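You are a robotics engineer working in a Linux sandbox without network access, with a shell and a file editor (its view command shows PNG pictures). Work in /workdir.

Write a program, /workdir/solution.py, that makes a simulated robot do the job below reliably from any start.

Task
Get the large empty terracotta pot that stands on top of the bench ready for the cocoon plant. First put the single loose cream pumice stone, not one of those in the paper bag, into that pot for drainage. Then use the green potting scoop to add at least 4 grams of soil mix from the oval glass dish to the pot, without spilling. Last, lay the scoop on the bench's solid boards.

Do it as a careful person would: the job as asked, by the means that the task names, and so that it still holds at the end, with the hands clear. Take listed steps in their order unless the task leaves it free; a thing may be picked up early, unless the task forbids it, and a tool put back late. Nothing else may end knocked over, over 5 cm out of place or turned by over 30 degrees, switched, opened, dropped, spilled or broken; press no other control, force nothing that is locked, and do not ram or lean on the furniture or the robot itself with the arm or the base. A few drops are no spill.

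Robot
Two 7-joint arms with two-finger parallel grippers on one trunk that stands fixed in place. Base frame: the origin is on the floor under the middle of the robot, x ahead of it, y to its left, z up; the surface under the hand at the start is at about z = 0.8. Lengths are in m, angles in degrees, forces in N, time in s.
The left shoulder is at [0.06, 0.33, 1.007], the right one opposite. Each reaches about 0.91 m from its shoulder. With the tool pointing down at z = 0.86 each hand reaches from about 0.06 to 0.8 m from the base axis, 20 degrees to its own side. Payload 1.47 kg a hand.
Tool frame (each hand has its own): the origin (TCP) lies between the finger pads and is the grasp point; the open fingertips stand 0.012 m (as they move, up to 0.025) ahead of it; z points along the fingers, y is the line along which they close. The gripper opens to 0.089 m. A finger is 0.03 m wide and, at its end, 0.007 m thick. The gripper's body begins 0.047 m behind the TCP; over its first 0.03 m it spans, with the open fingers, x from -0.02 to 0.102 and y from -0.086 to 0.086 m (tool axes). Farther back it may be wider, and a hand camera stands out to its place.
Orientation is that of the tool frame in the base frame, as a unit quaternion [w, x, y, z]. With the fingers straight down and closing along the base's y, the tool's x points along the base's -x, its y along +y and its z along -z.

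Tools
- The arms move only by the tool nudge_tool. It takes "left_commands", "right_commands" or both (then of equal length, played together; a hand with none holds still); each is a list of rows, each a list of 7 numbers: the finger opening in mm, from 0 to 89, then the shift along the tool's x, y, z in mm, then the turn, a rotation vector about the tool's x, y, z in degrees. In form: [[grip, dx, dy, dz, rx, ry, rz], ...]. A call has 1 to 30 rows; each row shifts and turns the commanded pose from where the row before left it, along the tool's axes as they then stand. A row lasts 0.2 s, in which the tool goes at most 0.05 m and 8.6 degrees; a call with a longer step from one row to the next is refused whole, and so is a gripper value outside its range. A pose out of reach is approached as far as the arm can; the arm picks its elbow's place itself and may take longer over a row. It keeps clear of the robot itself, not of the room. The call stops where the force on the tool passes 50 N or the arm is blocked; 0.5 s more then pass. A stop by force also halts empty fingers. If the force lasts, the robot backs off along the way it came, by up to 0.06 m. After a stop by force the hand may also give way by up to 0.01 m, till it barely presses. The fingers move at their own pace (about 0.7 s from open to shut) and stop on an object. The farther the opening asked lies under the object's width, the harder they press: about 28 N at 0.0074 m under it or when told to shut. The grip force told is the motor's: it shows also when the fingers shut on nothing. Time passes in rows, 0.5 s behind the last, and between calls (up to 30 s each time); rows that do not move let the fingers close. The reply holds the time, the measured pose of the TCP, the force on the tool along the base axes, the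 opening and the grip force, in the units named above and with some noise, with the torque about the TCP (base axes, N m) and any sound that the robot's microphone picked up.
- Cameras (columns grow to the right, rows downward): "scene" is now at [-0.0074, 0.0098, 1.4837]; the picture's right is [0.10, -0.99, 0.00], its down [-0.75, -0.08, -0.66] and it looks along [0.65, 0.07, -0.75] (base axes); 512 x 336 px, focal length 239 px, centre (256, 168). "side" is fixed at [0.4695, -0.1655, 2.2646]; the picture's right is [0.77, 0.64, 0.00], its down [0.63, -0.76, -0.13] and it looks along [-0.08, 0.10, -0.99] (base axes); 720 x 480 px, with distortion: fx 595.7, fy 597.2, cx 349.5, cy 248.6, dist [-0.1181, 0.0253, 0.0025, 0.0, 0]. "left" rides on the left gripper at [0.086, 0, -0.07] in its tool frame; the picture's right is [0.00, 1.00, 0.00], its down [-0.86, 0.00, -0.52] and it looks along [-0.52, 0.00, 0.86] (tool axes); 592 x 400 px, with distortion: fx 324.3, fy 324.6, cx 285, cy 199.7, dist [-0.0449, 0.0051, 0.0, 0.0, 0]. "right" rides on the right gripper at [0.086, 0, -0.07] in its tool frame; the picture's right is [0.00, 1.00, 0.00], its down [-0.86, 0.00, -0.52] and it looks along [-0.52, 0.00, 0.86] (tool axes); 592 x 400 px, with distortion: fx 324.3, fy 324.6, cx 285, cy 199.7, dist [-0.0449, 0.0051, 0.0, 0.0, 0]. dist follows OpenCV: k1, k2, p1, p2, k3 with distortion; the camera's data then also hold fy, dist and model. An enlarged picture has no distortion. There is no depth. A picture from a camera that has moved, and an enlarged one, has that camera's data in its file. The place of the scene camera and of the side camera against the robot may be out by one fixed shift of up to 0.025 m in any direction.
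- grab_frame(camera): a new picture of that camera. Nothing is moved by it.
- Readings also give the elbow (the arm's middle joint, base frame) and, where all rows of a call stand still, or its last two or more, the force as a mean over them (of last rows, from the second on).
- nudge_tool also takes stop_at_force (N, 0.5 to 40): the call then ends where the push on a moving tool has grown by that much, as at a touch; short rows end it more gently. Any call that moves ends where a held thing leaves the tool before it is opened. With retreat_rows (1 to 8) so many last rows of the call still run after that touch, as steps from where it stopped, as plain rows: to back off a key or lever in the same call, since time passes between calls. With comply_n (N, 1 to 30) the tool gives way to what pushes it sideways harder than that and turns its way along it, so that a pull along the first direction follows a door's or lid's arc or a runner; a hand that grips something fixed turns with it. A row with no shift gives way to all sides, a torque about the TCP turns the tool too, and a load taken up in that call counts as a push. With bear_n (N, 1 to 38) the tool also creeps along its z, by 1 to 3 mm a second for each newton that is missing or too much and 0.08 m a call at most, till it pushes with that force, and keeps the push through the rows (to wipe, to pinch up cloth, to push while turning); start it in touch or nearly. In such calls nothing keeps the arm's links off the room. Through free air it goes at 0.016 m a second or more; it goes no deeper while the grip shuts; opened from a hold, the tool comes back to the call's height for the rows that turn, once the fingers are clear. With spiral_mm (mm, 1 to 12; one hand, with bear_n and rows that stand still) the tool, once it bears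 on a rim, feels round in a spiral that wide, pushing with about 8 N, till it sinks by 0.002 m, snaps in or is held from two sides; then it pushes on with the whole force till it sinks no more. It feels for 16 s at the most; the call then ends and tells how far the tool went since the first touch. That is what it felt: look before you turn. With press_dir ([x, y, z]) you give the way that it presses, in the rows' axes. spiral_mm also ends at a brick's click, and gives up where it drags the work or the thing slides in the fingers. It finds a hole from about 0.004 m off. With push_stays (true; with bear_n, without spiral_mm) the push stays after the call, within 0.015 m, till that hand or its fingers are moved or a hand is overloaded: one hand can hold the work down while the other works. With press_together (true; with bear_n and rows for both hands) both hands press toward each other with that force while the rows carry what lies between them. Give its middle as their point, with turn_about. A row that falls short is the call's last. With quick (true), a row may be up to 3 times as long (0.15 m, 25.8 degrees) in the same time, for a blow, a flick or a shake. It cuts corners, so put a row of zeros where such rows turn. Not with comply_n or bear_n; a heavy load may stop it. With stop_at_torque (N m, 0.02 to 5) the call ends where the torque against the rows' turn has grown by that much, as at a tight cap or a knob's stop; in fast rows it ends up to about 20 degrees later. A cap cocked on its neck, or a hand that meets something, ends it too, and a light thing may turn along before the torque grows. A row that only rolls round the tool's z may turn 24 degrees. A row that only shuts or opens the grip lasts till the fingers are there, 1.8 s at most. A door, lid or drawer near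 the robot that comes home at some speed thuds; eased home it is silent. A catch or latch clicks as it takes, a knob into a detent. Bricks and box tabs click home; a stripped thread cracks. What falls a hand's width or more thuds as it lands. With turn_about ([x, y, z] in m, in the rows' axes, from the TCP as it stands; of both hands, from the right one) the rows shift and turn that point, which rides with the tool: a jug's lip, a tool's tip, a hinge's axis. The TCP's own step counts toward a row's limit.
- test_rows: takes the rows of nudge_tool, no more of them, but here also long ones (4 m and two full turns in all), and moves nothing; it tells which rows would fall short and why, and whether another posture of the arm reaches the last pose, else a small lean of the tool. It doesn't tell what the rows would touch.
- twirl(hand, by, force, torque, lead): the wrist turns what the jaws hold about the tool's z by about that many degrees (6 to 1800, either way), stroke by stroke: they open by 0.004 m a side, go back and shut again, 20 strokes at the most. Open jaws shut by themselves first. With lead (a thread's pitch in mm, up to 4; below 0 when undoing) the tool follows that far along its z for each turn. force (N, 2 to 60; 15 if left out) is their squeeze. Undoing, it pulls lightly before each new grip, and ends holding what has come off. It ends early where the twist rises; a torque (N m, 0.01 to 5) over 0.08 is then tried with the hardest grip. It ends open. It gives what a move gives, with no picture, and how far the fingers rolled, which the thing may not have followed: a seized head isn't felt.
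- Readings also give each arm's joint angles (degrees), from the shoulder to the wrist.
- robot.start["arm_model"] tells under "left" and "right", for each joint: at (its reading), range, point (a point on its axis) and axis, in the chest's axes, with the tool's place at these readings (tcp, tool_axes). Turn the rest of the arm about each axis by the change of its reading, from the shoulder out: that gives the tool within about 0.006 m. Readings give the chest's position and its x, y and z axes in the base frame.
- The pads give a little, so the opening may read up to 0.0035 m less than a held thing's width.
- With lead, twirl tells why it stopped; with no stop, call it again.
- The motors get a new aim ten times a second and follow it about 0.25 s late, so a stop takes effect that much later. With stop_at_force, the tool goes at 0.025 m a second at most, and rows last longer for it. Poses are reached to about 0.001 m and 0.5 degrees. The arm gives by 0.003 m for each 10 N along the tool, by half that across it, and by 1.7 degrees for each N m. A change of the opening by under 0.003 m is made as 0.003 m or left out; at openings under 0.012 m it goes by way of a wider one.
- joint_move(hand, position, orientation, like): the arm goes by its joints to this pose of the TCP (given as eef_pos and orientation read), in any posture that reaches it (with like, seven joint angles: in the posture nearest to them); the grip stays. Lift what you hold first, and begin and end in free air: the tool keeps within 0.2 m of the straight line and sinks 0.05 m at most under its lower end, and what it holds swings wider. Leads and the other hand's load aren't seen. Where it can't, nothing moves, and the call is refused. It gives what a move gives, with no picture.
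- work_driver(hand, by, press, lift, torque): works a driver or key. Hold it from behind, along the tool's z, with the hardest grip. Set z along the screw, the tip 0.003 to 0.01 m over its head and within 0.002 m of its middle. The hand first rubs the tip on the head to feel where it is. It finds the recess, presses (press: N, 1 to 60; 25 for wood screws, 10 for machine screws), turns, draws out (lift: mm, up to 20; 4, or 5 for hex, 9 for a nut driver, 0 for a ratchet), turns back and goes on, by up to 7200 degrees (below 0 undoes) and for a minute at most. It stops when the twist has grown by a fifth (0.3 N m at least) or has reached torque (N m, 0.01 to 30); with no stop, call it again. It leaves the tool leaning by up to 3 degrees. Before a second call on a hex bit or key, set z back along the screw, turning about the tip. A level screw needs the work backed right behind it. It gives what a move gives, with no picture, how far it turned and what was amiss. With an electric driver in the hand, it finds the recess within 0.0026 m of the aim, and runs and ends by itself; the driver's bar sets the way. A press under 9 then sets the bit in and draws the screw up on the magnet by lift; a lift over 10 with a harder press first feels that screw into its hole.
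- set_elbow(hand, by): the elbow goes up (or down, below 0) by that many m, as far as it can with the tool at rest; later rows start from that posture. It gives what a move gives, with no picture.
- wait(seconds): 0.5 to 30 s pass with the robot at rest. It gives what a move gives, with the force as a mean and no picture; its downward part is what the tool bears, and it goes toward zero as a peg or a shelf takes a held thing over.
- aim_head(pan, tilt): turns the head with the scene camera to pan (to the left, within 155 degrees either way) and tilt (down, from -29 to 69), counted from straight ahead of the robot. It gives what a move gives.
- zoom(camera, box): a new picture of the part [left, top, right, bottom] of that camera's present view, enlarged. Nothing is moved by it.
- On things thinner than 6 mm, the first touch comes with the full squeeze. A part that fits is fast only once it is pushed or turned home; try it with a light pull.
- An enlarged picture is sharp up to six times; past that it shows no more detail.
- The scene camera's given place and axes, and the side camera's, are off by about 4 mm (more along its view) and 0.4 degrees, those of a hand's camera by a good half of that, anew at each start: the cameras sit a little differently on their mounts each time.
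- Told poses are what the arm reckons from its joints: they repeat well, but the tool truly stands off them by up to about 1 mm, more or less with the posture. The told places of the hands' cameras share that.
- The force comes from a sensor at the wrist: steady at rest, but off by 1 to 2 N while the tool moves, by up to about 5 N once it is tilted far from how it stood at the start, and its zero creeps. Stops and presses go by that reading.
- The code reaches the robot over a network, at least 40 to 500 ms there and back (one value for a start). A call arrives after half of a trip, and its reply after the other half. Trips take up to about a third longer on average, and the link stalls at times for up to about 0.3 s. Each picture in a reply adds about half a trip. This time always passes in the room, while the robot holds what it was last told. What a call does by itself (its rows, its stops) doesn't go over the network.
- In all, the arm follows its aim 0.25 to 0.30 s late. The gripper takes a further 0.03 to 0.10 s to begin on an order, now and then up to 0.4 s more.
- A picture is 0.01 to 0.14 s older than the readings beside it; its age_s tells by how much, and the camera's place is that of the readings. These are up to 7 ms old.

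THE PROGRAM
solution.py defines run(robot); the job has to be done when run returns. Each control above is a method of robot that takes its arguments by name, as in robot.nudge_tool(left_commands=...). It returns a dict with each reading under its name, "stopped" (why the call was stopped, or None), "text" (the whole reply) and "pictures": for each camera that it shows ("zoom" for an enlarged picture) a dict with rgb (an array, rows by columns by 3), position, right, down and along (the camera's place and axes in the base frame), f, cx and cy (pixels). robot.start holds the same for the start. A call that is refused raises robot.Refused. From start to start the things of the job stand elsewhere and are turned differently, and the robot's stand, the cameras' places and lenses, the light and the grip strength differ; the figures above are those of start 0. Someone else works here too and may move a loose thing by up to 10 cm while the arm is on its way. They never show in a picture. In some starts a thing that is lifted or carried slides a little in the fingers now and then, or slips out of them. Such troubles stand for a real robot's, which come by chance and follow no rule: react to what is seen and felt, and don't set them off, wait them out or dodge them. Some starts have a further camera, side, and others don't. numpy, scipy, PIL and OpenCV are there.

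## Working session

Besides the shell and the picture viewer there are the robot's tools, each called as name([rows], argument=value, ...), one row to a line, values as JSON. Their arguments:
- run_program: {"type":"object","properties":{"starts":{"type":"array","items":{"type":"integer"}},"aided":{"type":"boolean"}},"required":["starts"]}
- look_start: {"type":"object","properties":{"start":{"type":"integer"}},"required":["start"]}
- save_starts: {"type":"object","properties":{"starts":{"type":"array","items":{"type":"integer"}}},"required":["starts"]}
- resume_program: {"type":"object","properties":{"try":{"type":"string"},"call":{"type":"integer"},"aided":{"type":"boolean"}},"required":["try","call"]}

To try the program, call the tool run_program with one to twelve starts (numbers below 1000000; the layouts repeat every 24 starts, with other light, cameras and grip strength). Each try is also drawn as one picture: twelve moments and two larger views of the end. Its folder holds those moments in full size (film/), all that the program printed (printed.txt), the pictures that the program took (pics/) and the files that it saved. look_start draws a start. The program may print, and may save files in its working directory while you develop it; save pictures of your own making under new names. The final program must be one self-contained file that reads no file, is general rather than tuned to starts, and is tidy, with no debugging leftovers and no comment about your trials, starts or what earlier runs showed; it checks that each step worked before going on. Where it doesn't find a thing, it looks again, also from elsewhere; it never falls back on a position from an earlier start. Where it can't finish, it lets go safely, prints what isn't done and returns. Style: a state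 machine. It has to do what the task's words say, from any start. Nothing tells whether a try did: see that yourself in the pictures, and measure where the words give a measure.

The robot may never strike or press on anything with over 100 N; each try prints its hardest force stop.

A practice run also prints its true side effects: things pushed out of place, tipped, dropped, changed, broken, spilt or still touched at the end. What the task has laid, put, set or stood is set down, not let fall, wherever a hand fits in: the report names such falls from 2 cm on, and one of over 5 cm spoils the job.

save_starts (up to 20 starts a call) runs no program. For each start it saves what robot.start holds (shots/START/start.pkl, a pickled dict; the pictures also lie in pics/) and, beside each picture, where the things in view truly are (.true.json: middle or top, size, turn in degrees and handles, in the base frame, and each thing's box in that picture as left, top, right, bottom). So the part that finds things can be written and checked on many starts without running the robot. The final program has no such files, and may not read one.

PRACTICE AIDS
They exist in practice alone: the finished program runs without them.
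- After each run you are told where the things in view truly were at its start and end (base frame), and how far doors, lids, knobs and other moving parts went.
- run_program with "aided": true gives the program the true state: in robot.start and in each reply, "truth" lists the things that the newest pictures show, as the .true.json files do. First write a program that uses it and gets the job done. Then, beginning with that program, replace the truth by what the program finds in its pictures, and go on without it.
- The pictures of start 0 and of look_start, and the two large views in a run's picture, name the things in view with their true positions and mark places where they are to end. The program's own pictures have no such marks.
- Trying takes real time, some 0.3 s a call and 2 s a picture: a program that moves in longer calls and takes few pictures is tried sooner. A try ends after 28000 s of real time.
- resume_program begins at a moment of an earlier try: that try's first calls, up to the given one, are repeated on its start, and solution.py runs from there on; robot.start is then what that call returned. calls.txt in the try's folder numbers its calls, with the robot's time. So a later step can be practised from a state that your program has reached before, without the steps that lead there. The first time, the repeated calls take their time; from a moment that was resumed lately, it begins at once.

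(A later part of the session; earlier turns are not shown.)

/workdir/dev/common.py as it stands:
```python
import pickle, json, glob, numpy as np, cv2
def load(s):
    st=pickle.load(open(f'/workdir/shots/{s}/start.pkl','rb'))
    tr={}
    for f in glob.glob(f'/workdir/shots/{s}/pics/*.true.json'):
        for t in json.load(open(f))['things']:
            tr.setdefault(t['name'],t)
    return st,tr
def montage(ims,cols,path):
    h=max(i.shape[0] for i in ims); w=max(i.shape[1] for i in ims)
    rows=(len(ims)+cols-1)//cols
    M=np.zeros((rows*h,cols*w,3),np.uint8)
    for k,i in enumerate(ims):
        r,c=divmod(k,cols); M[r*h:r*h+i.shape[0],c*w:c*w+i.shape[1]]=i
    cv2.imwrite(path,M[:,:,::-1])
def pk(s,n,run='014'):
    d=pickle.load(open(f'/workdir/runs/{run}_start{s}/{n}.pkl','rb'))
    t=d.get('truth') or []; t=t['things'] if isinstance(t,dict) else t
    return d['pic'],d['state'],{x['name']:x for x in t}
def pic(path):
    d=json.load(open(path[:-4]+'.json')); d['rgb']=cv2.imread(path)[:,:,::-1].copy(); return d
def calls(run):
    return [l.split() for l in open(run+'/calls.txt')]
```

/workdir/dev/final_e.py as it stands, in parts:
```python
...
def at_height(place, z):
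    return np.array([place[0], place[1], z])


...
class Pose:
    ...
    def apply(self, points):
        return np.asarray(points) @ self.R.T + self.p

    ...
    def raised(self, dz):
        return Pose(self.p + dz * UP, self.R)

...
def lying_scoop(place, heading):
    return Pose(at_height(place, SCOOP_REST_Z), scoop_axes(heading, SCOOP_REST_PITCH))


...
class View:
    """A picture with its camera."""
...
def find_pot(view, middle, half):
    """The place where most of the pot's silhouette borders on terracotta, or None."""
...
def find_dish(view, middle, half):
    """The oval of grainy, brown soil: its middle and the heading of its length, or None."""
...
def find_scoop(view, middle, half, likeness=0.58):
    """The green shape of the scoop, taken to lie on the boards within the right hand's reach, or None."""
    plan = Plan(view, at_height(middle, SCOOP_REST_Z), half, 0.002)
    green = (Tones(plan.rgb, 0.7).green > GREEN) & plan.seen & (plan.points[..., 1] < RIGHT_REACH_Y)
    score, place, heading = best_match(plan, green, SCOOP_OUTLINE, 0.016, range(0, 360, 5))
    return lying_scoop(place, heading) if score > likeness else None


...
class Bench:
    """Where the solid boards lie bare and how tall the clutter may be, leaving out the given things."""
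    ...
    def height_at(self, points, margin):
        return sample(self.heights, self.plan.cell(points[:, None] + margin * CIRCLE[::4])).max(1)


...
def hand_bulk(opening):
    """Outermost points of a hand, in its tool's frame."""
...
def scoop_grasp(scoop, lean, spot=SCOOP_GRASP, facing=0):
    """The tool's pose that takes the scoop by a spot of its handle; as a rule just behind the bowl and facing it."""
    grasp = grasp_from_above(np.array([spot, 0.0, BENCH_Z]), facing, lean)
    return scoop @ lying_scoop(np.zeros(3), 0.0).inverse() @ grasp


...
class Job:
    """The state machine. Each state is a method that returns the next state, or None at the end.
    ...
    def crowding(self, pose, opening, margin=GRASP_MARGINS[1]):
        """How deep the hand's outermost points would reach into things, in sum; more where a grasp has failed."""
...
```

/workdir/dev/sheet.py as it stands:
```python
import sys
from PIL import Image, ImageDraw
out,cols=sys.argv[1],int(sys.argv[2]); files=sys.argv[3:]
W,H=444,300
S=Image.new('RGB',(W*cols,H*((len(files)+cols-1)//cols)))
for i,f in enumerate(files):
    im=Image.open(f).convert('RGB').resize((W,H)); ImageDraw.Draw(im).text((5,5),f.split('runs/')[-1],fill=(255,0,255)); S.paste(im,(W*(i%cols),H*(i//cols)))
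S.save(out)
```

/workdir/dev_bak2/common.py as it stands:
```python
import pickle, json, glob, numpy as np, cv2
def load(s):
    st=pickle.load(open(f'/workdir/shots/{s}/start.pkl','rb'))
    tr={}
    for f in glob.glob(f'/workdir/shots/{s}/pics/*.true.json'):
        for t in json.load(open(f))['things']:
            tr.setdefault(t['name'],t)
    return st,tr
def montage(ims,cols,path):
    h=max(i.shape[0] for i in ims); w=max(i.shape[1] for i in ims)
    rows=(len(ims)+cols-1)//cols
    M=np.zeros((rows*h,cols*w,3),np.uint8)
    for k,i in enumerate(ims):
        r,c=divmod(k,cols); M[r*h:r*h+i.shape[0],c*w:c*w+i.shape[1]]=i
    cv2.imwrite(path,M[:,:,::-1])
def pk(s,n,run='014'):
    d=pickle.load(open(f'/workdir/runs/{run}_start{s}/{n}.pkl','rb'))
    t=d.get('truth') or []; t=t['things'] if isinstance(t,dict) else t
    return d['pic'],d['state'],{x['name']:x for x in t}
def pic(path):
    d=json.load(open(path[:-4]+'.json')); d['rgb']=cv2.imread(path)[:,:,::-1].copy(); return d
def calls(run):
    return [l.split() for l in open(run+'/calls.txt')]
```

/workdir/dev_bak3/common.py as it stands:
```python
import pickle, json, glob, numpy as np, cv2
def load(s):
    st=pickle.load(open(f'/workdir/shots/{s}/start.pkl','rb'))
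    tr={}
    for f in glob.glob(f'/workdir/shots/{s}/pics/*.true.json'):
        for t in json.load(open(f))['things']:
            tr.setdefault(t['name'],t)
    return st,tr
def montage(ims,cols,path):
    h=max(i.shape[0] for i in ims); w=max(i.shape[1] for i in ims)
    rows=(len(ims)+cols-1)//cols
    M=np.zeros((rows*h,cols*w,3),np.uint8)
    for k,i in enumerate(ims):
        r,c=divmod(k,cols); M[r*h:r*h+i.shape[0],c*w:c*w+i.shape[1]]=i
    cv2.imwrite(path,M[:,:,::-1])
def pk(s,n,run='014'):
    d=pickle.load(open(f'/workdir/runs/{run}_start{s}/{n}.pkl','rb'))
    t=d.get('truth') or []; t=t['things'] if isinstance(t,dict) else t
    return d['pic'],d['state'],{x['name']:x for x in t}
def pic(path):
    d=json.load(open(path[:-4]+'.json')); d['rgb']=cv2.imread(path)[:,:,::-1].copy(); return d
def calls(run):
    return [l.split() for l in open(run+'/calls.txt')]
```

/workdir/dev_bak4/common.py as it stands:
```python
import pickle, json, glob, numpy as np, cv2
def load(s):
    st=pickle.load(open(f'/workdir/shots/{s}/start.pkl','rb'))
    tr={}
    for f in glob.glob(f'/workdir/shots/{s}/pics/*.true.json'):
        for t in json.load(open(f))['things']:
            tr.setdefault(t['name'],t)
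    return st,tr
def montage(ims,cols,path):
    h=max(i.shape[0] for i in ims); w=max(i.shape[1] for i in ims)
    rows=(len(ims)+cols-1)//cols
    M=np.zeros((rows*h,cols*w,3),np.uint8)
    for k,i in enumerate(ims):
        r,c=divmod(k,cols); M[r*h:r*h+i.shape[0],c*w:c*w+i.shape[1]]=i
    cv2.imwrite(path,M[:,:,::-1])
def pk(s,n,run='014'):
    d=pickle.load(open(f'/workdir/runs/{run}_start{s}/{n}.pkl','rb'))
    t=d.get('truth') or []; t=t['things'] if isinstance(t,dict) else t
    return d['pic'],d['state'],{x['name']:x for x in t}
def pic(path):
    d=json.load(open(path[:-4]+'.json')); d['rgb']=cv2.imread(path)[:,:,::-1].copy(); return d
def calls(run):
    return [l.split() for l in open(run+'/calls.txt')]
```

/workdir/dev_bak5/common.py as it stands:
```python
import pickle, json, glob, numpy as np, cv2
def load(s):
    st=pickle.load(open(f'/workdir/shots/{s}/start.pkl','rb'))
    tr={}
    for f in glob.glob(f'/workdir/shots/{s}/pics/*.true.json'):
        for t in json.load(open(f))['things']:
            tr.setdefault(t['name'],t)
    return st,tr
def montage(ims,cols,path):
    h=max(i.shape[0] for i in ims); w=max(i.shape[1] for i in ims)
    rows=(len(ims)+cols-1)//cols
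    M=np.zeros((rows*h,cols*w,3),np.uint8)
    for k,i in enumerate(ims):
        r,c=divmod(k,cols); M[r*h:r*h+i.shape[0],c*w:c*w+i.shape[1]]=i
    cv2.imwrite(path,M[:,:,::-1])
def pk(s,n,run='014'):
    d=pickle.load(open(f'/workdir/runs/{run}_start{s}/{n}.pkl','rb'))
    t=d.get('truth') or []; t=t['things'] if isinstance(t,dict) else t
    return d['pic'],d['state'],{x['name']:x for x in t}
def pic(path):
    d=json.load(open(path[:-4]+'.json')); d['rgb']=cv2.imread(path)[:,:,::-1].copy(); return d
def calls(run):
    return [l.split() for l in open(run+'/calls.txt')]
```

```bash
cd /workdir; R=runs/053_start449; sed -n '/== pick_scoop/,/== dig/p' $R/log.txt | cut -c1-150 | grep -v "^pot\|^dish" | head -150; P=runs/052_start449/pics; python dev/sheet.py /tmp/s449.png 3 $P/050_scene.png $P/053_right.png $P/056_right.png $R/bench2.png $P/188_right.png runs/052_start449/film/04_74s.png
```

```text
== pick_scoop 62
lean None
== fetch_scoop 62
  nudge t 64.1 right (0.4402 -0.5002 1.16) w 0.0888 F (-0.1 -0.2 0.3) (4 -10 -24 95 -4 94 -20) None
  joint t 65.9 right (0.4081 -0.3633 1.101) w 0.0888 (1 -45 -4 140 -5 60 4) None
patch 37.43 (0.4619 -0.391 0.84) 0.0881 0.0193
  joint t 67.2 right (0.3294 -0.3761 1.101) w 0.0888 (-4 -62 -3 147 -5 70 4) None
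patch 37.81 (0.4561 -0.3916 0.84) 0.0894 0.0192
placed (0.456 -0.3639 0.8106) -77.77 3.47
fetch (0 -0.07 26) 0.1112
  nudge t 68.7 right (0.3294 -0.3761 1.101) w 0.034 F (0.4 -0.5 0.1) (-4 -62 -3 147 -5 70 4) None
  joint t 71.4 right (0.4388 -0.285 1.05) w 0.034 (5 -19 14 124 -20 77 101) None
  nudge t 73 right (0.439 -0.2863 0.9115) w 0.034 F (-0.1 -0.5 -0.1) (4 -11 15 140 -26 57 112) None
  nudge t 78.2 right (0.4388 -0.2853 0.8286) w 0.034 F (-0.1 -0.5 0.5) (2 -0 15 144 -36 45 123) stopped in row 22 (right hand): the force on the tool 
  nudge t 78.9 right (0.4386 -0.285 0.8308) w 0.034 F (-0.1 -0.3 0) (2 -1 15 144 -36 45 123) None
  nudge t 80.1 right (0.4387 -0.2842 0.8324) w 0 F (-1 0.5 3.8) (2 -1 15 144 -36 45 123) None
!! the right hand lost what it held
== recover 80.1
  nudge t 81.1 right (0.4384 -0.286 0.8822) w 0 F (-0.4 -0.3 0.2) (3 -8 15 142 -29 52 115) stopped in row 3 (right hand): the held thing left the tool
  nudge t 82.7 right (0.4386 -0.2857 0.8826) w 0.0888 F (-0.1 -0.4 -0.2) (3 -8 15 142 -29 52 115) None
== survey 82.7
  nudge t 84.5 right (0.4375 -0.2863 1.05) w 0.0888 F (-0.2 -0.7 -0.3) (4 -19 14 125 -20 77 101) None
  joint t 87.6 right (0.4402 -0.5003 1.16) w 0.0888 (-0 -10 -21 95 -4 94 -21) None
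scoop 0.8779 (0.462 -0.368 0.8112) 285
== pick_scoop 87.6
lean None
== fetch_scoop 87.6
  nudge t 89.8 right (0.4403 -0.5 1.16) w 0.0888 F (0 0 0.1) (-0 -10 -21 95 -4 94 -21) None
  joint t 91.6 right (0.4118 -0.3631 1.101) w 0.0888 (-3 -44 -2 140 -2 60 2) None
patch 37.39 (0.465 -0.3912 0.84) 0.0882 0.0193
  joint t 92.9 right (0.3333 -0.3773 1.101) w 0.0888 (-7 -61 -2 147 -2 70 2) None
patch 37.87 (0.4592 -0.3918 0.84) 0.0895 0.0192
placed (0.4589 -0.3638 0.8103) -77.51 4.314
fetch (0 -0.07 19) 0.0551
  nudge t 94.3 right (0.3336 -0.3772 1.101) w 0.0335 F (0.4 -0.8 0) (-7 -61 -2 147 -2 70 2) None
  joint t 97 right (0.4421 -0.288 1.05) w 0.0335 (4 -19 11 124 -15 76 96) None
  nudge t 98.6 right (0.4425 -0.2883 0.9101) w 0.0335 F (0.1 -0.4 0.3) (3 -12 12 140 -20 54 105) None
  nudge t 103.9 right (0.4427 -0.2877 0.8281) w 0.0335 F (0 -0.3 0.6) (1 -1 13 144 -29 41 114) stopped in row 23 (right hand): the force on the tool c
  nudge t 104.7 right (0.4427 -0.2876 0.8301) w 0.0335 F (-0.1 -0.4 0) (1 -1 13 144 -28 41 114) None
  nudge t 106 right (0.4429 -0.287 0.8317) w 0 F (0.3 1.2 3.6) (1 -2 13 144 -28 41 114) None
!! the right hand lost what it held
== recover 106
  nudge t 107 right (0.4419 -0.2881 0.8825) w 0 F (0.2 -0.6 -0.4) (2 -9 12 142 -22 49 107) stopped in row 3 (right hand): the held thing left the tool
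  nudge t 108.6 right (0.4416 -0.2881 0.8827) w 0.0888 F (0 -0.5 -0.1) (2 -9 13 142 -22 49 107) None
== survey 108.6
  nudge t 110.4 right (0.4411 -0.288 1.05) w 0.0888 F (0.2 -0.4 -0.3) (3 -19 12 124 -15 76 96) None
  joint t 113.5 right (0.4395 -0.5003 1.16) w 0.0888 (-0 -10 -21 95 -4 94 -21) None
scoop 0.8838 (0.462 -0.368 0.8112) 285
== pick_scoop 113.5
lean None
== fetch_scoop 113.5
  nudge t 115.7 right (0.4398 -0.4999 1.16) w 0.0888 F (0.1 0 0.2) (-0 -10 -20 95 -4 94 -21) None
  joint t 117.4 right (0.4121 -0.3633 1.101) w 0.0888 (-2 -44 -2 140 -2 60 2) None
patch 37.53 (0.4664 -0.392 0.84) 0.0881 0.0193
  joint t 118.8 right (0.3337 -0.3778 1.101) w 0.0888 (-7 -61 -2 147 -2 70 2) None
patch 37.95 (0.4607 -0.392 0.84) 0.0896 0.0193
placed (0.4602 -0.3646 0.8107) -77.28 4.934
fetch (0 -0.07 26) 0.1332
  nudge t 120.2 right (0.334 -0.3777 1.101) w 0.0335 F (0.7 -0.5 -0.1) (-7 -60 -2 147 -2 70 2) None
  joint t 122.9 right (0.4428 -0.2855 1.05) w 0.0335 (5 -18 15 124 -22 78 102) None
  nudge t 124.7 right (0.4417 -0.2857 0.9094) w 0.0335 F (0.2 -0.1 0.1) (3 -10 16 140 -28 56 113) None
  nudge t 129.7 right (0.4425 -0.2858 0.8287) w 0.0335 F (-0.4 -0.6 0.8) (2 0 16 143 -38 45 124) stopped in row 22 (right hand): the force on the tool
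  nudge t 130.5 right (0.4421 -0.2856 0.8306) w 0.0335 F (-0.1 -0.2 0) (2 0 16 143 -38 45 124) None
  nudge t 131.7 right (0.4424 -0.2855 0.8314) w 0.0067 F (-0.6 0.1 2.1) (2 0 16 143 -38 45 124) None
  nudge t 132.7 right (0.4422 -0.2859 0.8458) w 0 F (-0.4 -0.6 -0.1) (2 -2 16 143 -35 47 121) stopped in row 3 (right hand): the held thing left the t
!! the right hand lost what it held
== recover 132.7
  nudge t 134.1 right (0.4421 -0.286 0.9594) w 0 F (-0.1 -0.6 -0.3) (4 -15 16 136 -24 63 108) None
  nudge t 135.4 right (0.4421 -0.2862 0.9603) w 0.0888 F (-0.2 -0.4 0.1) (4 -15 16 136 -24 63 108) None
== survey 135.4
  nudge t 136.6 right (0.4421 -0.2862 1.049) w 0.0888 F (-0.1 -0.4 -0.3) (4 -19 15 125 -21 76 101) None
  joint t 139.8 right (0.4396 -0.4998 1.16) w 0.0888 (-1 -10 -20 95 -3 94 -21) None
scoop 0.871 (0.462 -0.368 0.8112) 285
== pick_scoop 139.8
lean None
== fetch_scoop 139.8
  nudge t 141.9 right (0.4399 -0.4999 1.16) w 0.0888 F (0 -0.1 0.2) (-1 -10 -20 95 -3 94 -21) None
  joint t 143.7 right (0.4117 -0.3634 1.101) w 0.0888 (-3 -44 -2 140 -2 60 2) None
patch 37.43 (0.4665 -0.392 0.84) 0.088 0.0193
  joint t 145 right (0.4888 -0.3481 1.101) w 0.0888 (2 -28 -3 130 -2 54 2) None
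patch 37.31 (0.4722 -0.3916 0.84) 0.0876 0.0194
patch 25.2 (0.6633 -0.5285 0.84) 0.0488 0.0282
placed (0.4601 -0.3645 0.8101) -76.77 4.396
fetch (0 -0.07 26) 0.1502
  nudge t 146.4 right (0.4884 -0.3479 1.101) w 0.0335 F (0.6 -0.7 0.3) (2 -28 -3 130 -2 54 2) None
  joint t 149.2 right (0.4422 -0.2861 1.05) w 0.0335 (6 -18 13 124 -22 77 101) None
  nudge t 150.7 right (0.4409 -0.2861 0.91) w 0.0335 F (0.2 -0.2 0.2) (4 -10 15 140 -28 56 112) None
  nudge t 155.8 right (0.441 -0.2865 0.8288) w 0.0335 F (-0.1 -0.4 1.2) (3 0 15 144 -37 45 123) stopped in row 22 (right hand): the force on the tool 
  nudge t 156.6 right (0.4408 -0.2867 0.8306) w 0.0335 F (0 -0.3 0.2) (3 -0 15 144 -37 45 123) None
  nudge t 158 right (0.4411 -0.2859 0.8325) w 0 F (-1 0.3 4.4) (3 -0 15 144 -37 45 122) None
!! the right hand lost what it held
== recover 158
  nudge t 158.9 right (0.4405 -0.2861 0.883) w 0 F (-0.7 -0.1 0.2) (4 -8 15 142 -30 52 115) stopped in row 3 (right hand): the held thing left the too
  nudge t 160.2 right (0.4408 -0.2862 0.8832) w 0.0888 F (0 -0.3 0.1) (4 -8 15 142 -30 52 115) None
== survey 160.2
  nudge t 162.1 right (0.4403 -0.2858 1.05) w 0.0888 F (-0.1 -0.4 -0.2) (5 -19 14 125 -21 77 100) None
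  joint t 165.2 right (0.4397 -0.5002 1.159) w 0.0888 (0 -10 -21 95 -4 94 -21) None
scoop 0.8803 (0.462 -0.368 0.8112) 285
== pick_scoop 165.2
lean None
== fetch_scoop 165.2
  nudge t 167.4 right (0.4398 -0.4998 1.159) w 0.0888 F (0.1 0.3 0) (0 -10 -21 95 -4 94 -21) None
  joint t 169.3 right (0.4119 -0.3634 1.101) w 0.0888 (1 -44 -4 140 -5 60 4) None
patch 37.47 (0.4672 -0.3927 0.84) 0.0884 0.0193
  joint t 170.6 right (0.3342 -0.3786 1.101) w 0.0888 (-4 -60 -3 147 -5 70 4) None
patch 37.76 (0.4609 -0.3933 0.84) 0.0893 0.0192
placed (0.4602 -0.365 0.8077) -75.96 4.302
fetch (0 -0.003 -12) 0.0365
  nudge t 172.1 right (0.3344 -0.3786 1.101) w 0.0335 F (0.7 -0.6 0.1) (-4 -60 -3 147 -5 70 4) None
  joint t 174 right (0.461 -0.3674 1.05) w 0.0335 (-3 -11 -8 114 10 82 63) None
  nudge t 175.8 right (0.4609 -0.3668 0.9047) w 0.0335 F (0.1 0.3 0.7) (-2 -4 -8 132 13 58 58) None
  nudge t 180.6 right (0.4613 -0.3664 0.8274) w 0.0335 F (-0.2 0.6 0.9) (-2 4 -8 137 17 46 53) stopped in row 22 (right hand): the force on the tool c
  nudge t 181.4 right (0.4617 -0.3665 0.8293) w 0.0335 F (-0.1 0.3 0.6) (-2 4 -8 137 17 46 53) None
  nudge t 182.4 right (0.4617 -0.3665 0.8294) w 0.0097 F (0 0.3 0.7) (-2 4 -8 137 17 46 53) None
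  nudge t 183.6 right (0.4611 -0.3665 0.8497) w 0.0097 F (0 0.1 0.5) (-2 1 -8 136 16 49 55) None
inward (0 0 0)
  nudge t 185.4 right (0.4607 -0.3674 0.9831) w 0.0097 F (0.2 0.3 0.3) (-3 -10 -8 124 11 71 61) None
== lay_scoop 185.4
carry (6.592 -19.35 -4.471 135.2 -14.72 65.37 -81.43)
  nudge t 191 right (0.4297 -0.3628 0.9767) w 0.0092 F (-0.1 -0.2 0.3) (11 -20 -8 135 -16 66 -81) None
  nudge t 192.4 right (0.4297 -0.3633 0.8831) w 0.0092 F (-0.1 -0.2 0.1) (10 -12 -10 144 -18 49 -77) None
hold 0.9299 (-0.0054 -0.0003 0.0214) -8.246 1.521 load 0
  nudge t 193.9 right (0.4301 -0.3579 0.8624) w 0.0092 F (-0.1 0 0.3) (11 -11 -14 148 -9 42 -86) None
  nudge t 196.4 right (0.4301 -0.3581 0.8332) w 0.0092 F (-0.3 0.2 0.9) (11 -7 -14 149 -8 36 -86) stopped in row 10 (right hand): the force on the too
  nudge t 197.6 right (0.4301 -0.3581 0.8332) w 0.034 F (0 -0.1 0.6) (11 -7 -14 149 -8 36 -86) None
  nudge t 198.8 right (0.43 -0.3584 0.8637) w 0.034 F (-0.1 0.1 0.6) (11 -11 -14 148 -9 42 -86) None
  nudge t 200.6 right (0.4306 -0.3573 1.013) w 0.0888 F (0.1 0.1 0.4) (11 -22 -12 131 -8 70 -87) None
scoop 0.8522 (0.4282 -0.3686 0.8112) 90
== pick_scoop 200.6
lean 6
  nudge t 201.8 right (0.4306 -0.3575 1.012) w 0.0888 F (-0.1 0.1 0.3) (11 -22 -12 131 -8 70 -87) None
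  nudge t 202.8 right (0.4301 -0.3578 1.05) w 0.0888 F (0.1 0.4 0.3) (11 -23 -11 126 -8 76 -87) None
  joint t 203.8 right (0.4288 -0.3712 1.05) w 0.0888 (8 -21 -15 124 0 78 -96) None
  nudge t 204.6 right (0.4281 -0.3712 1.028) w 0.0888 F (0.4 0 1.3) (8 -21 -16 127 1 74 -96) None
scoop 0.9281 (0.4283 -0.3657 0.8112) 90
scoop at (0.4279 -0.3645 0.8112) 90.17
  nudge t 206.6 right (0.4282 -0.37 0.898) w 0.0335 F (-0.3 0.1 0.4) (9 -14 -18 143 2 51 -100) None
scoop 0.9091 (0.4299 -0.3665 0.8112) 90
scoop at (0.4295 -0.3652 0.8112) 90.27
  nudge t 207.9 right (0.4295 -0.3708 0.858) w 0.0335 F (-0.1 0.2 0.5) (9 -9 -18 146 4 44 -102) None
  nudge t 210.6 right (0.4293 -0.3713 0.8262) w 0.0335 F (-0.2 0.3 1.2) (10 -4 -19 147 8 38 -105) stopped in row 10 (right hand): the force on the too
  nudge t 211.4 right (0.4293 -0.3715 0.8281) w 0.0335 F (-0.1 0.5 0.4) (10 -4 -19 147 8 38 -105) None
  nudge t 212.6 right (0.4293 -0.3715 0.8281) w 0.01 F (-0.1 0.4 0.6) (10 -4 -19 147 8 38 -105) None
  nudge t 213.7 right (0.4289 -0.371 0.8485) w 0.01 F (-0.1 0.2 0.3) (9 -7 -19 146 6 42 -103) None
inward (0 0 0)
  nudge t 215.5 right (0.4297 -0.3718 0.9805) w 0.01 F (0 0.4 0.3) (8 -19 -16 134 1 66 -98) None
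== dig 215.5
```

View /tmp/s449.png

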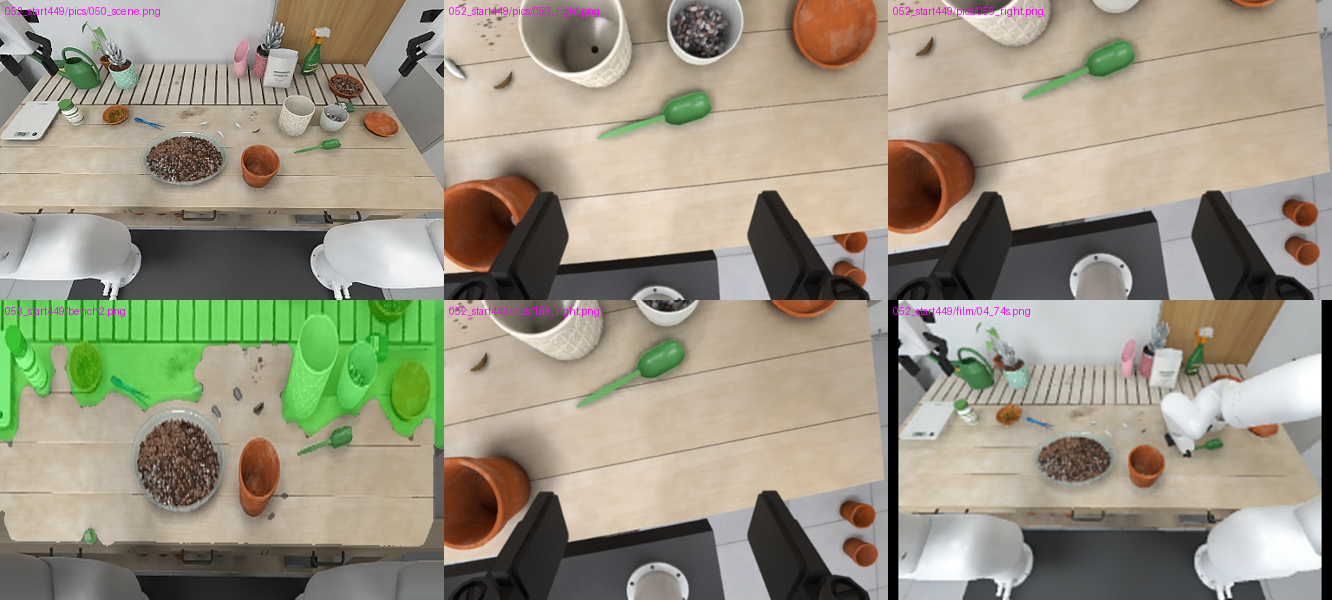

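```bash
cd /workdir; ls dev; cat dev/build.py; grep -n "shift" runs/053_start449/log.txt; grep -h "^fetch\|^lean None" runs/*/log.txt | sort | uniq -c | sort -rn | head -40; grep -l "^fetch" runs/*/log.txt
```

```text
a.png
b.png
bench_cases.pkl
bench_cases2.pkl
build.py
common.py
f_move.py
f_paths.py
f_resume.py
f_rev.py
f_stone.py
f_top.py
final_a.py
final_b.py
final_c.py
final_d.py
final_e.py
holds.py
lib0.py
m0.png
m1.png
m2.png
m3.png
mm.py
p_arm.b
p_arm.c
p_arm.d
p_arm.deep
p_arm.py
p_head.b
p_head.c
p_head.d
p_head.deep
p_head.py
p_job.b
p_job.c
p_job.d
p_job.deep
p_job.py
p_vis.b
p_vis.c
p_vis.d
p_vis.deep
p_vis.py
q1.py
q10.py
q11.py
q12.py
q13.py
q14.py
q15.py
q2.py
q3.py
q4.py
q5.py
q6.py
q7.py
q8.py
q9.py
s390.png
s391.png
s398.png
s405.png
sheet.py
t1.py
t10.py
t11.py
t12.py
t2.py
t20.py
t21.py
t22.py
t23.py
t3.py
t4.py
t5.py
t6.py
t7.py
t8.py
t9.py
weigh.py
import sys,re
s=''.join(open('/workdir/dev/'+f).read() for f in ('p_head.py','p_vis.py','p_arm.py','p_job.py'))
if 'final' in sys.argv: s=''.join(l for l in s.splitlines(True) if not l.rstrip().endswith('# DEV')); s=re.sub(r'\n{4,}','\n\n\n',s)
for a in sys.argv[1:]:
    if a.endswith('.py'): s+='\n\n'+open('/workdir/dev/'+a).read()
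compile(s,'solution.py','exec'); open('/workdir/solution.py','w').write(s); print(s.count('\n'),'lines')
7:shift (-0.0031 0.0126 0)
     48 lean None
      4 fetch (-0.05 0) 26 0
      4 fetch (-0.003 0) 26 0
      3 fetch (180 -0.003 6) 0
      2 fetch -0.03 26 0
      2 fetch -0.003 26 0
      2 fetch (-0.07 0) 26 0
      1 fetch -0.07 26 0
      1 fetch -0.05 26 0
      1 fetch -0.003 6 0.0213
      1 fetch -0.003 4 0.0372
      1 fetch -0.003 -4 0.0097
      1 fetch -0.003 -12 0.0257
      1 fetch (0.06 -0.017) -4 0
      1 fetch (0 -0.07 26) 0.1502
      1 fetch (0 -0.07 26) 0.1332
      1 fetch (0 -0.07 26) 0.1112
      1 fetch (0 -0.07 19) 0.0551
      1 fetch (0 -0.003 -12) 0.0365
      1 fetch (-0.003 0) -12 0
runs/024_start192/log.txt
runs/024_start194/log.txt
runs/024_start204/log.txt
runs/024_start206/log.txt
runs/024_start209/log.txt
runs/024_start210/log.txt
runs/024_start211/log.txt
runs/024_start212/log.txt
runs/027_start192/log.txt
runs/029_start329/log.txt
runs/033_start336/log.txt
runs/034_start353/log.txt
runs/035_start0/log.txt
runs/035_start12/log.txt
runs/035_start14/log.txt
runs/035_start19/log.txt
runs/041_start364/log.txt
runs/042_start390/log.txt
runs/048_start329/log.txt
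runs/049_start408/log.txt
runs/049_start415/log.txt
runs/049_start416/log.txt
runs/053_start449/log.txt
```

```bash
cd /workdir; cat dev/q15.py | head -40; cat runs/053_start449/pics/0*_scene.json | head -5; ls runs/053_start449/pics | grep scene.png
```

```text
import sys,time,importlib.util,os
from common import *
from multiprocessing import Pool
spec=importlib.util.spec_from_file_location('S','/tmp/new_solution.py'); S=importlib.util.module_from_spec(spec); spec.loader.exec_module(S)
S.log=lambda *a: None
CAM=np.array([[0,1,0],[-0.8572,0,-0.515],[-0.515,0,0.8572]])
def tool_of(v):
    R=S.Rotation.from_matrix(v.axes.T@CAM).as_matrix(); return S.Pose(v.eye-R@S.CAMERA,R)
def one(d):
    lying=S.lying_scoop(np.zeros(3),0.); h0=S.scoop_grasp(lying,6).inverse()@lying
    hold=h0; out=[]; T=[]
    for f in sorted(glob.glob(d+'/pics/*right.png'))[2:]:
        v=S.View(pic(f)); tool=tool_of(v)
        if S.Tones(v.rgb).green[330:380,270:305].max(1).min()<0.1: hold=h0; continue
        t=time.process_time()
        sc,share=S.fit_scoop(v,[tool@h for h in S.swung(hold)],S.SLACK_IN_HAND); T.append(time.process_time()-t)
        if share<0.35: hold=h0; continue
        hold=tool.inverse()@sc
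        out.append('%s=%d,%d,%d:%d(%d)'%(f[-13:-10],round(1e3*hold.p[0]),round(1e3*hold.p[2]),round(np.degrees(np.arcsin(hold.R[2,0]))),round(1e4*S.soil_in_bowl(v,sc,tool)),100*share))
    return d[14:]+' t%.1f '%np.mean(T)+' '.join(out)
if __name__=='__main__':
    ds=[d for a in sys.argv[1:] for d in sorted(glob.glob('/workdir/runs/'+a))]
    with Pool(os.cpu_count()) as p:
        for r in p.imap(one,ds): print(r)
{"position": [-0.0163, -0.0137, 1.4737], "right": [-0.158, -0.9874, 0.0], "down": [-0.8116, 0.1298, -0.5696], "along": [0.5624, -0.09, -0.8219], "f": 237.5, "cx": 256.0, "cy": 168.0, "age_s": 0.088}{"position": [-0.0149, -0.0, 1.4741], "right": [-0.0002, -1.0, 0.0], "down": [-0.8196, 0.0001, -0.573], "along": [0.573, -0.0001, -0.8196], "f": 237.5, "cx": 256.0, "cy": 168.0, "age_s": 0.093}{"position": [-0.0149, -0.0, 1.4741], "right": [-0.0001, -1.0, 0.0], "down": [-0.8196, 0.0001, -0.573], "along": [0.573, -0.0001, -0.8196], "f": 237.5, "cx": 256.0, "cy": 168.0, "age_s": 0.093}{"position": [-0.0149, -0.0001, 1.4741], "right": [-0.0001, -1.0, -0.0001], "down": [-0.8196, 0.0001, -0.573], "along": [0.573, 0.0, -0.8196], "f": 237.5, "cx": 256.0, "cy": 168.0, "age_s": 0.085}{"position": [-0.015, 0.0001, 1.4741], "right": [0.0002, -1.0, 0.0], "down": [-0.8196, -0.0002, -0.573], "along": [0.573, 0.0001, -0.8196], "f": 237.5, "cx": 256.0, "cy": 168.0, "age_s": 0.099}{"position": [-0.0149, -0.0, 1.4741], "right": [-0.0001, -1.0, 0.0], "down": [-0.8196, 0.0001, -0.5729], "along": [0.5729, -0.0001, -0.8196], "f": 237.5, "cx": 256.0, "cy": 168.0, "age_s": 0.091}{"position": [-0.0149, -0.0, 1.4741], "right": [-0.0002, -1.0, 0.0], "down": [-0.8196, 0.0001, -0.573], "along": [0.573, -0.0001, -0.8196], "f": 237.5, "cx": 256.0, "cy": 168.0, "age_s": 0.076}000_scene.png
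005_scene.png
009_scene.png
017_scene.png
056_scene.png
076_scene.png
096_scene.png
116_scene.png
134_scene.png
179_scene.png
190_scene.png
```

```bash
cd /workdir/dev; cat common.py; cat > q16.py <<'E'
import sys,importlib.util,os,re
from common import *
spec=importlib.util.spec_from_file_location('S',os.environ.get('SOL','/workdir/dev/final_e.py')); S=importlib.util.module_from_spec(spec); spec.loader.exec_module(S)
S.log=lambda *a: None
def job_for(f,shift):
    J=S.Job.__new__(S.Job); J.failed_grasps=[]
    view=S.View(pic(f)); view.eye+=shift
    J.pot=S.find_pot(view,S.WORK_MIDDLE,S.WORK_HALF); J.dish=S.find_dish(view,S.WORK_MIDDLE,S.WORK_HALF); J.scoop=S.find_scoop(view,S.WORK_MIDDLE,S.WORK_HALF)
    things=[np.vstack([S.at_height(J.pot,S.BENCH_Z+z)+r*S.CIRCLE for z,r in S.POT_PROFILE]),np.vstack([J.dish.raised(dz).apply(S.CIRCLE*S.DISH_HALF_AXES) for dz in (-0.03,0.012)]),J.scoop.apply(S.SCOOP_OUTLINE)]
    J.bench=S.Bench(view,things); return J
if __name__=='__main__':
    J=job_for('/workdir/runs/053_start449/pics/056_scene.png',[-0.0031,0.0126,0])
    print(J.scoop.p)
    for sc in (J.scoop,S.lying_scoop([0.456,-0.3639],-77.8)):
      for facing in (0,180):
        for spot in (-0.003,-0.03,-0.05,-0.07):
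            print(facing,spot,' | '.join('%d: %s'%(lean,' '.join('%.3f'%J.crowding(S.scoop_grasp(sc,lean,spot,facing),S.SCOOP_OPENING,m) for m in (0,0.008))) for lean in (6,12,19,26,-4,-12)))
    g=S.scoop_grasp(J.scoop,6); P=g.apply(S.hand_bulk(0.034)); print(np.c_[P,J.bench.height_at(P,0)].round(3))
E
python q16.py
```

```text
import pickle, json, glob, numpy as np, cv2
def load(s):
    st=pickle.load(open(f'/workdir/shots/{s}/start.pkl','rb'))
    tr={}
    for f in glob.glob(f'/workdir/shots/{s}/pics/*.true.json'):
        for t in json.load(open(f))['things']:
            tr.setdefault(t['name'],t)
    return st,tr
def montage(ims,cols,path):
    h=max(i.shape[0] for i in ims); w=max(i.shape[1] for i in ims)
    rows=(len(ims)+cols-1)//cols
    M=np.zeros((rows*h,cols*w,3),np.uint8)
    for k,i in enumerate(ims):
        r,c=divmod(k,cols); M[r*h:r*h+i.shape[0],c*w:c*w+i.shape[1]]=i
    cv2.imwrite(path,M[:,:,::-1])
def pk(s,n,run='014'):
    d=pickle.load(open(f'/workdir/runs/{run}_start{s}/{n}.pkl','rb'))
    t=d.get('truth') or []; t=t['things'] if isinstance(t,dict) else t
    return d['pic'],d['state'],{x['name']:x for x in t}
def pic(path):
    d=json.load(open(path[:-4]+'.json')); d['rgb']=cv2.imread(path)[:,:,::-1].copy(); return d
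def calls(run):
    return [l.split() for l in open(run+'/calls.txt')]
[ 0.458  -0.368   0.8112]
0 -0.003 6: 0.194 0.269 | 12: 0.211 0.269 | 19: 0.222 0.271 | 26: 0.237 0.275 | -4: 0.188 0.267 | -12: 0.174 0.260
0 -0.03 6: 0.236 0.272 | 12: 0.233 0.268 | 19: 0.217 0.266 | 26: 0.168 0.253 | -4: 0.238 0.276 | -12: 0.233 0.273
0 -0.05 6: 0.191 0.276 | 12: 0.160 0.246 | 19: 0.131 0.210 | 26: 0.096 0.205 | -4: 0.229 0.291 | -12: 0.230 0.290
0 -0.07 6: 0.103 0.138 | 12: 0.096 0.128 | 19: 0.069 0.114 | 26: 0.046 0.094 | -4: 0.114 0.225 | -12: 0.144 0.262
180 -0.003 6: 0.170 0.268 | 12: 0.174 0.261 | 19: 0.160 0.257 | 26: 0.149 0.258 | -4: 0.203 0.278 | -12: 0.211 0.269
180 -0.03 6: 0.236 0.275 | 12: 0.233 0.273 | 19: 0.233 0.272 | 26: 0.228 0.275 | -4: 0.238 0.274 | -12: 0.233 0.268
180 -0.05 6: 0.229 0.291 | 12: 0.230 0.290 | 19: 0.233 0.281 | 26: 0.238 0.272 | -4: 0.201 0.284 | -12: 0.160 0.246
180 -0.07 6: 0.115 0.239 | 12: 0.144 0.262 | 19: 0.213 0.273 | 26: 0.220 0.281 | -4: 0.106 0.143 | -12: 0.096 0.123
0 -0.003 6: 0.179 0.267 | 12: 0.202 0.267 | 19: 0.222 0.270 | 26: 0.237 0.276 | -4: 0.173 0.263 | -12: 0.164 0.255
0 -0.03 6: 0.240 0.316 | 12: 0.237 0.314 | 19: 0.218 0.313 | 26: 0.171 0.298 | -4: 0.239 0.308 | -12: 0.234 0.286
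0 -0.05 6: 0.172 0.268 | 12: 0.164 0.229 | 19: 0.128 0.205 | 26: 0.099 0.197 | -4: 0.231 0.299 | -12: 0.233 0.317
0 -0.07 6: 0.106 0.183 | 12: 0.099 0.174 | 19: 0.070 0.153 | 26: 0.050 0.115 | -4: 0.116 0.241 | -12: 0.144 0.296
180 -0.003 6: 0.170 0.267 | 12: 0.164 0.257 | 19: 0.158 0.252 | 26: 0.157 0.251 | -4: 0.179 0.278 | -12: 0.202 0.267
180 -0.03 6: 0.237 0.302 | 12: 0.234 0.286 | 19: 0.233 0.274 | 26: 0.236 0.274 | -4: 0.241 0.316 | -12: 0.237 0.314
180 -0.05 6: 0.231 0.302 | 12: 0.233 0.317 | 19: 0.237 0.326 | 26: 0.242 0.328 | -4: 0.203 0.280 | -12: 0.164 0.229
180 -0.07 6: 0.118 0.270 | 12: 0.144 0.296 | 19: 0.217 0.303 | 26: 0.224 0.316 | -4: 0.109 0.187 | -12: 0.099 0.169
[[ 0.438 -0.385  0.81   0.   ]
 [ 0.43  -0.356  0.806  0.   ]
 [ 0.418 -0.387  0.839  0.   ]
 [ 0.41  -0.359  0.836  0.   ]
 [ 0.397 -0.394  0.877  0.   ]
 [ 0.387 -0.356  0.873  0.   ]
 [ 0.442 -0.423  0.881  0.   ]
 [ 0.453 -0.464  0.885  0.   ]
 [ 0.418 -0.296  0.896  0.   ]
 [ 0.412 -0.286  0.915  0.   ]
 [ 0.406 -0.276  0.935  0.   ]
 [ 0.4   -0.267  0.955  0.   ]
 [ 0.394 -0.257  0.975  0.   ]
 [ 0.388 -0.247  0.994  0.   ]
 [ 0.382 -0.238  1.014  0.   ]
 [ 0.484 -0.373  0.81   0.   ]
 [ 0.476 -0.344  0.806  0.   ]
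 [ 0.503 -0.365  0.839  0.05 ]
 [ 0.495 -0.336  0.836  0.105]
 [ 0.524 -0.36   0.877  0.12 ]
 [ 0.513 -0.322  0.873  0.12 ]
 [ 0.5   -0.408  0.881  0.   ]
 [ 0.511 -0.448  0.885  0.   ]
 [ 0.457 -0.286  0.896  0.   ]
 [ 0.457 -0.274  0.915  0.   ]
 [ 0.457 -0.263  0.935  0.   ]
 [ 0.458 -0.251  0.955  0.   ]
 [ 0.458 -0.24   0.975  0.   ]
 [ 0.459 -0.228  0.994  0.   ]
 [ 0.459 -0.217  1.014  0.   ]]
```

```bash
cd /workdir/dev; for p in head vis arm job; do cp p_$p.py p_$p.e; done; grep -n "class Bench" -A45 p_vis.py; ls ../shots | tr '\n' ' '; python - <<'E'
from common import *
st,tr=load(17)
for k,v in tr.items(): print(k,{a:b for a,b in v.items() if a not in('name','box')})
E
```

```text
343:class Bench:
344-    """Where the solid boards lie bare and how tall the clutter may be, leaving out the given things."""
345-
346-    def __init__(self, view, things):
347-        self.plan = plan = Plan(view, WORK_MIDDLE, (0.35, 0.8), 0.003)
348-        without_seams = cv2.medianBlur(cv2.morphologyEx(plan.rgb, cv2.MORPH_CLOSE, np.ones((3, 1))), 5)
349-        tones = Tones(without_seams, 0.8)
350-        middle = plan.within(WORK_MIDDLE, 0.5) & (np.abs(plan.points[..., 0] - WORK_MIDDLE[0]) < 0.15)
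351-        light, red, yellow = (t - np.median(t[middle]) for t in (tones.light, tones.red, tones.yellow))
352-        edge = sum(np.hypot(*np.gradient(t)) for t in (light, 2 * yellow))
353-        plain = (edge < 0.035) & (light > -0.6) & (np.abs(red) < 0.1) & (np.abs(yellow) < 0.18) & plan.seen
354-        boards, covered = self._wide_parts(plain), np.zeros(plain.shape, np.uint8)
355-        for points in things:
356-            cells = plan.cell(view.on_plane(view.pixels(points), BENCH_Z))
357-            cv2.fillConvexPoly(covered, cv2.convexHull(cells[:, ::-1].astype(np.int32)), 1)
358-        top, far = hull(boards), plan.points[..., 0] > WORK_MIDDLE[0]
359-        covered = top & (cv2.dilate(covered, plan.disc(0.021)) > 0)
360-        between = self._wide_parts(plain | covered) & ~far  # farther off, the things may hide the foot of clutter
361-        bare = plan.closed(boards | covered | between, 0.006)
362-        self.room = ndimage.distance_transform_edt(bare) * plan.step
363-        clutter = plan.opened(~bare & (top | far), 0.018)
364-        bulk = ndimage.maximum_filter(ndimage.distance_transform_edt(clutter), 15) * plan.step
365-        self.heights = np.minimum(3 * bulk, TALLEST_CLUTTER) * clutter
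366-
367-    def _wide_parts(self, mask):
368-        wide = self.plan.blobs(self.plan.opened(self.plan.closed(mask, 0.003), 0.021), 0.03)
369-        if not wide:
370-            raise Setback("the bench's boards are not in view")
371-        return np.any(wide, axis=0)
372-
373-    def room_at(self, points):
374-        return sample(self.room, self.plan.cell(points))
375-
376-    def surrounds(self, place):
377-        return (self.room_at(place + 0.035 * CIRCLE) > 0).mean() > 0.45
378-
379-    def height_at(self, points, margin):
380-        return sample(self.heights, self.plan.cell(points[:, None] + margin * CIRCLE[::4])).max(1)
381-
382-
0 1 10 11 12 13 14 15 16 17 18 19 2 20 21 22 23 24 25 26 27 28 29 3 30 31 32 33 34 35 36 37 38 39 4 40 41 42 43 44 45 46 47 48 49 5 50 51 52 53 54 55 56 57 58 59 6 60 61 62 63 7 8 9 pumice stone {'centre': [0.237, 0.481, 0.811], 'size': [0.026, 0.027, 0.023], 'yaw': 87.0, 'tilt': 27, 'foot_top_z': [0.792, 0.829]}
large terracotta pot {'centre': [0.34, -0.113, 0.849], 'size': [0.128, 0.125, 0.098], 'yaw': 61.0, 'tilt': 0, 'foot_top_z': [0.8, 0.898]}
green potting scoop {'centre': [0.456, -0.363, 0.804], 'size': [0.19, 0.042, 0.016], 'yaw': -78.0, 'tilt': 5, 'foot_top_z': [0.788, 0.821]}
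oval glass dish {'centre': [0.39, 0.15, 0.826], 'size': [0.319, 0.224, 0.052], 'yaw': -90.0, 'tilt': 0, 'foot_top_z': [0.8, 0.852]}
potting bench {'top': [0.46, 0.1, 0.8], 'size': [1.68, 0.45], 'yaw': -90.0}
shrivelled leaf {'centre': [0.543, -0.132, 0.803], 'size': [0.041, 0.014, 0.008], 'yaw': -55.0, 'tilt': 17, 'foot_top_z': [0.797, 0.81]}
cream glazed pot {'centre': [0.575, -0.285, 0.858], 'size': [0.121, 0.119, 0.117], 'yaw': -90.0, 'tilt': 0, 'foot_top_z': [0.8, 0.917]}
cocoon plant leaf {'centre': [0.572, -0.053, 0.805], 'size': [0.047, 0.01, 0.012], 'yaw': -140.0, 'tilt': 30, 'foot_top_z': [0.797, 0.813]}
```

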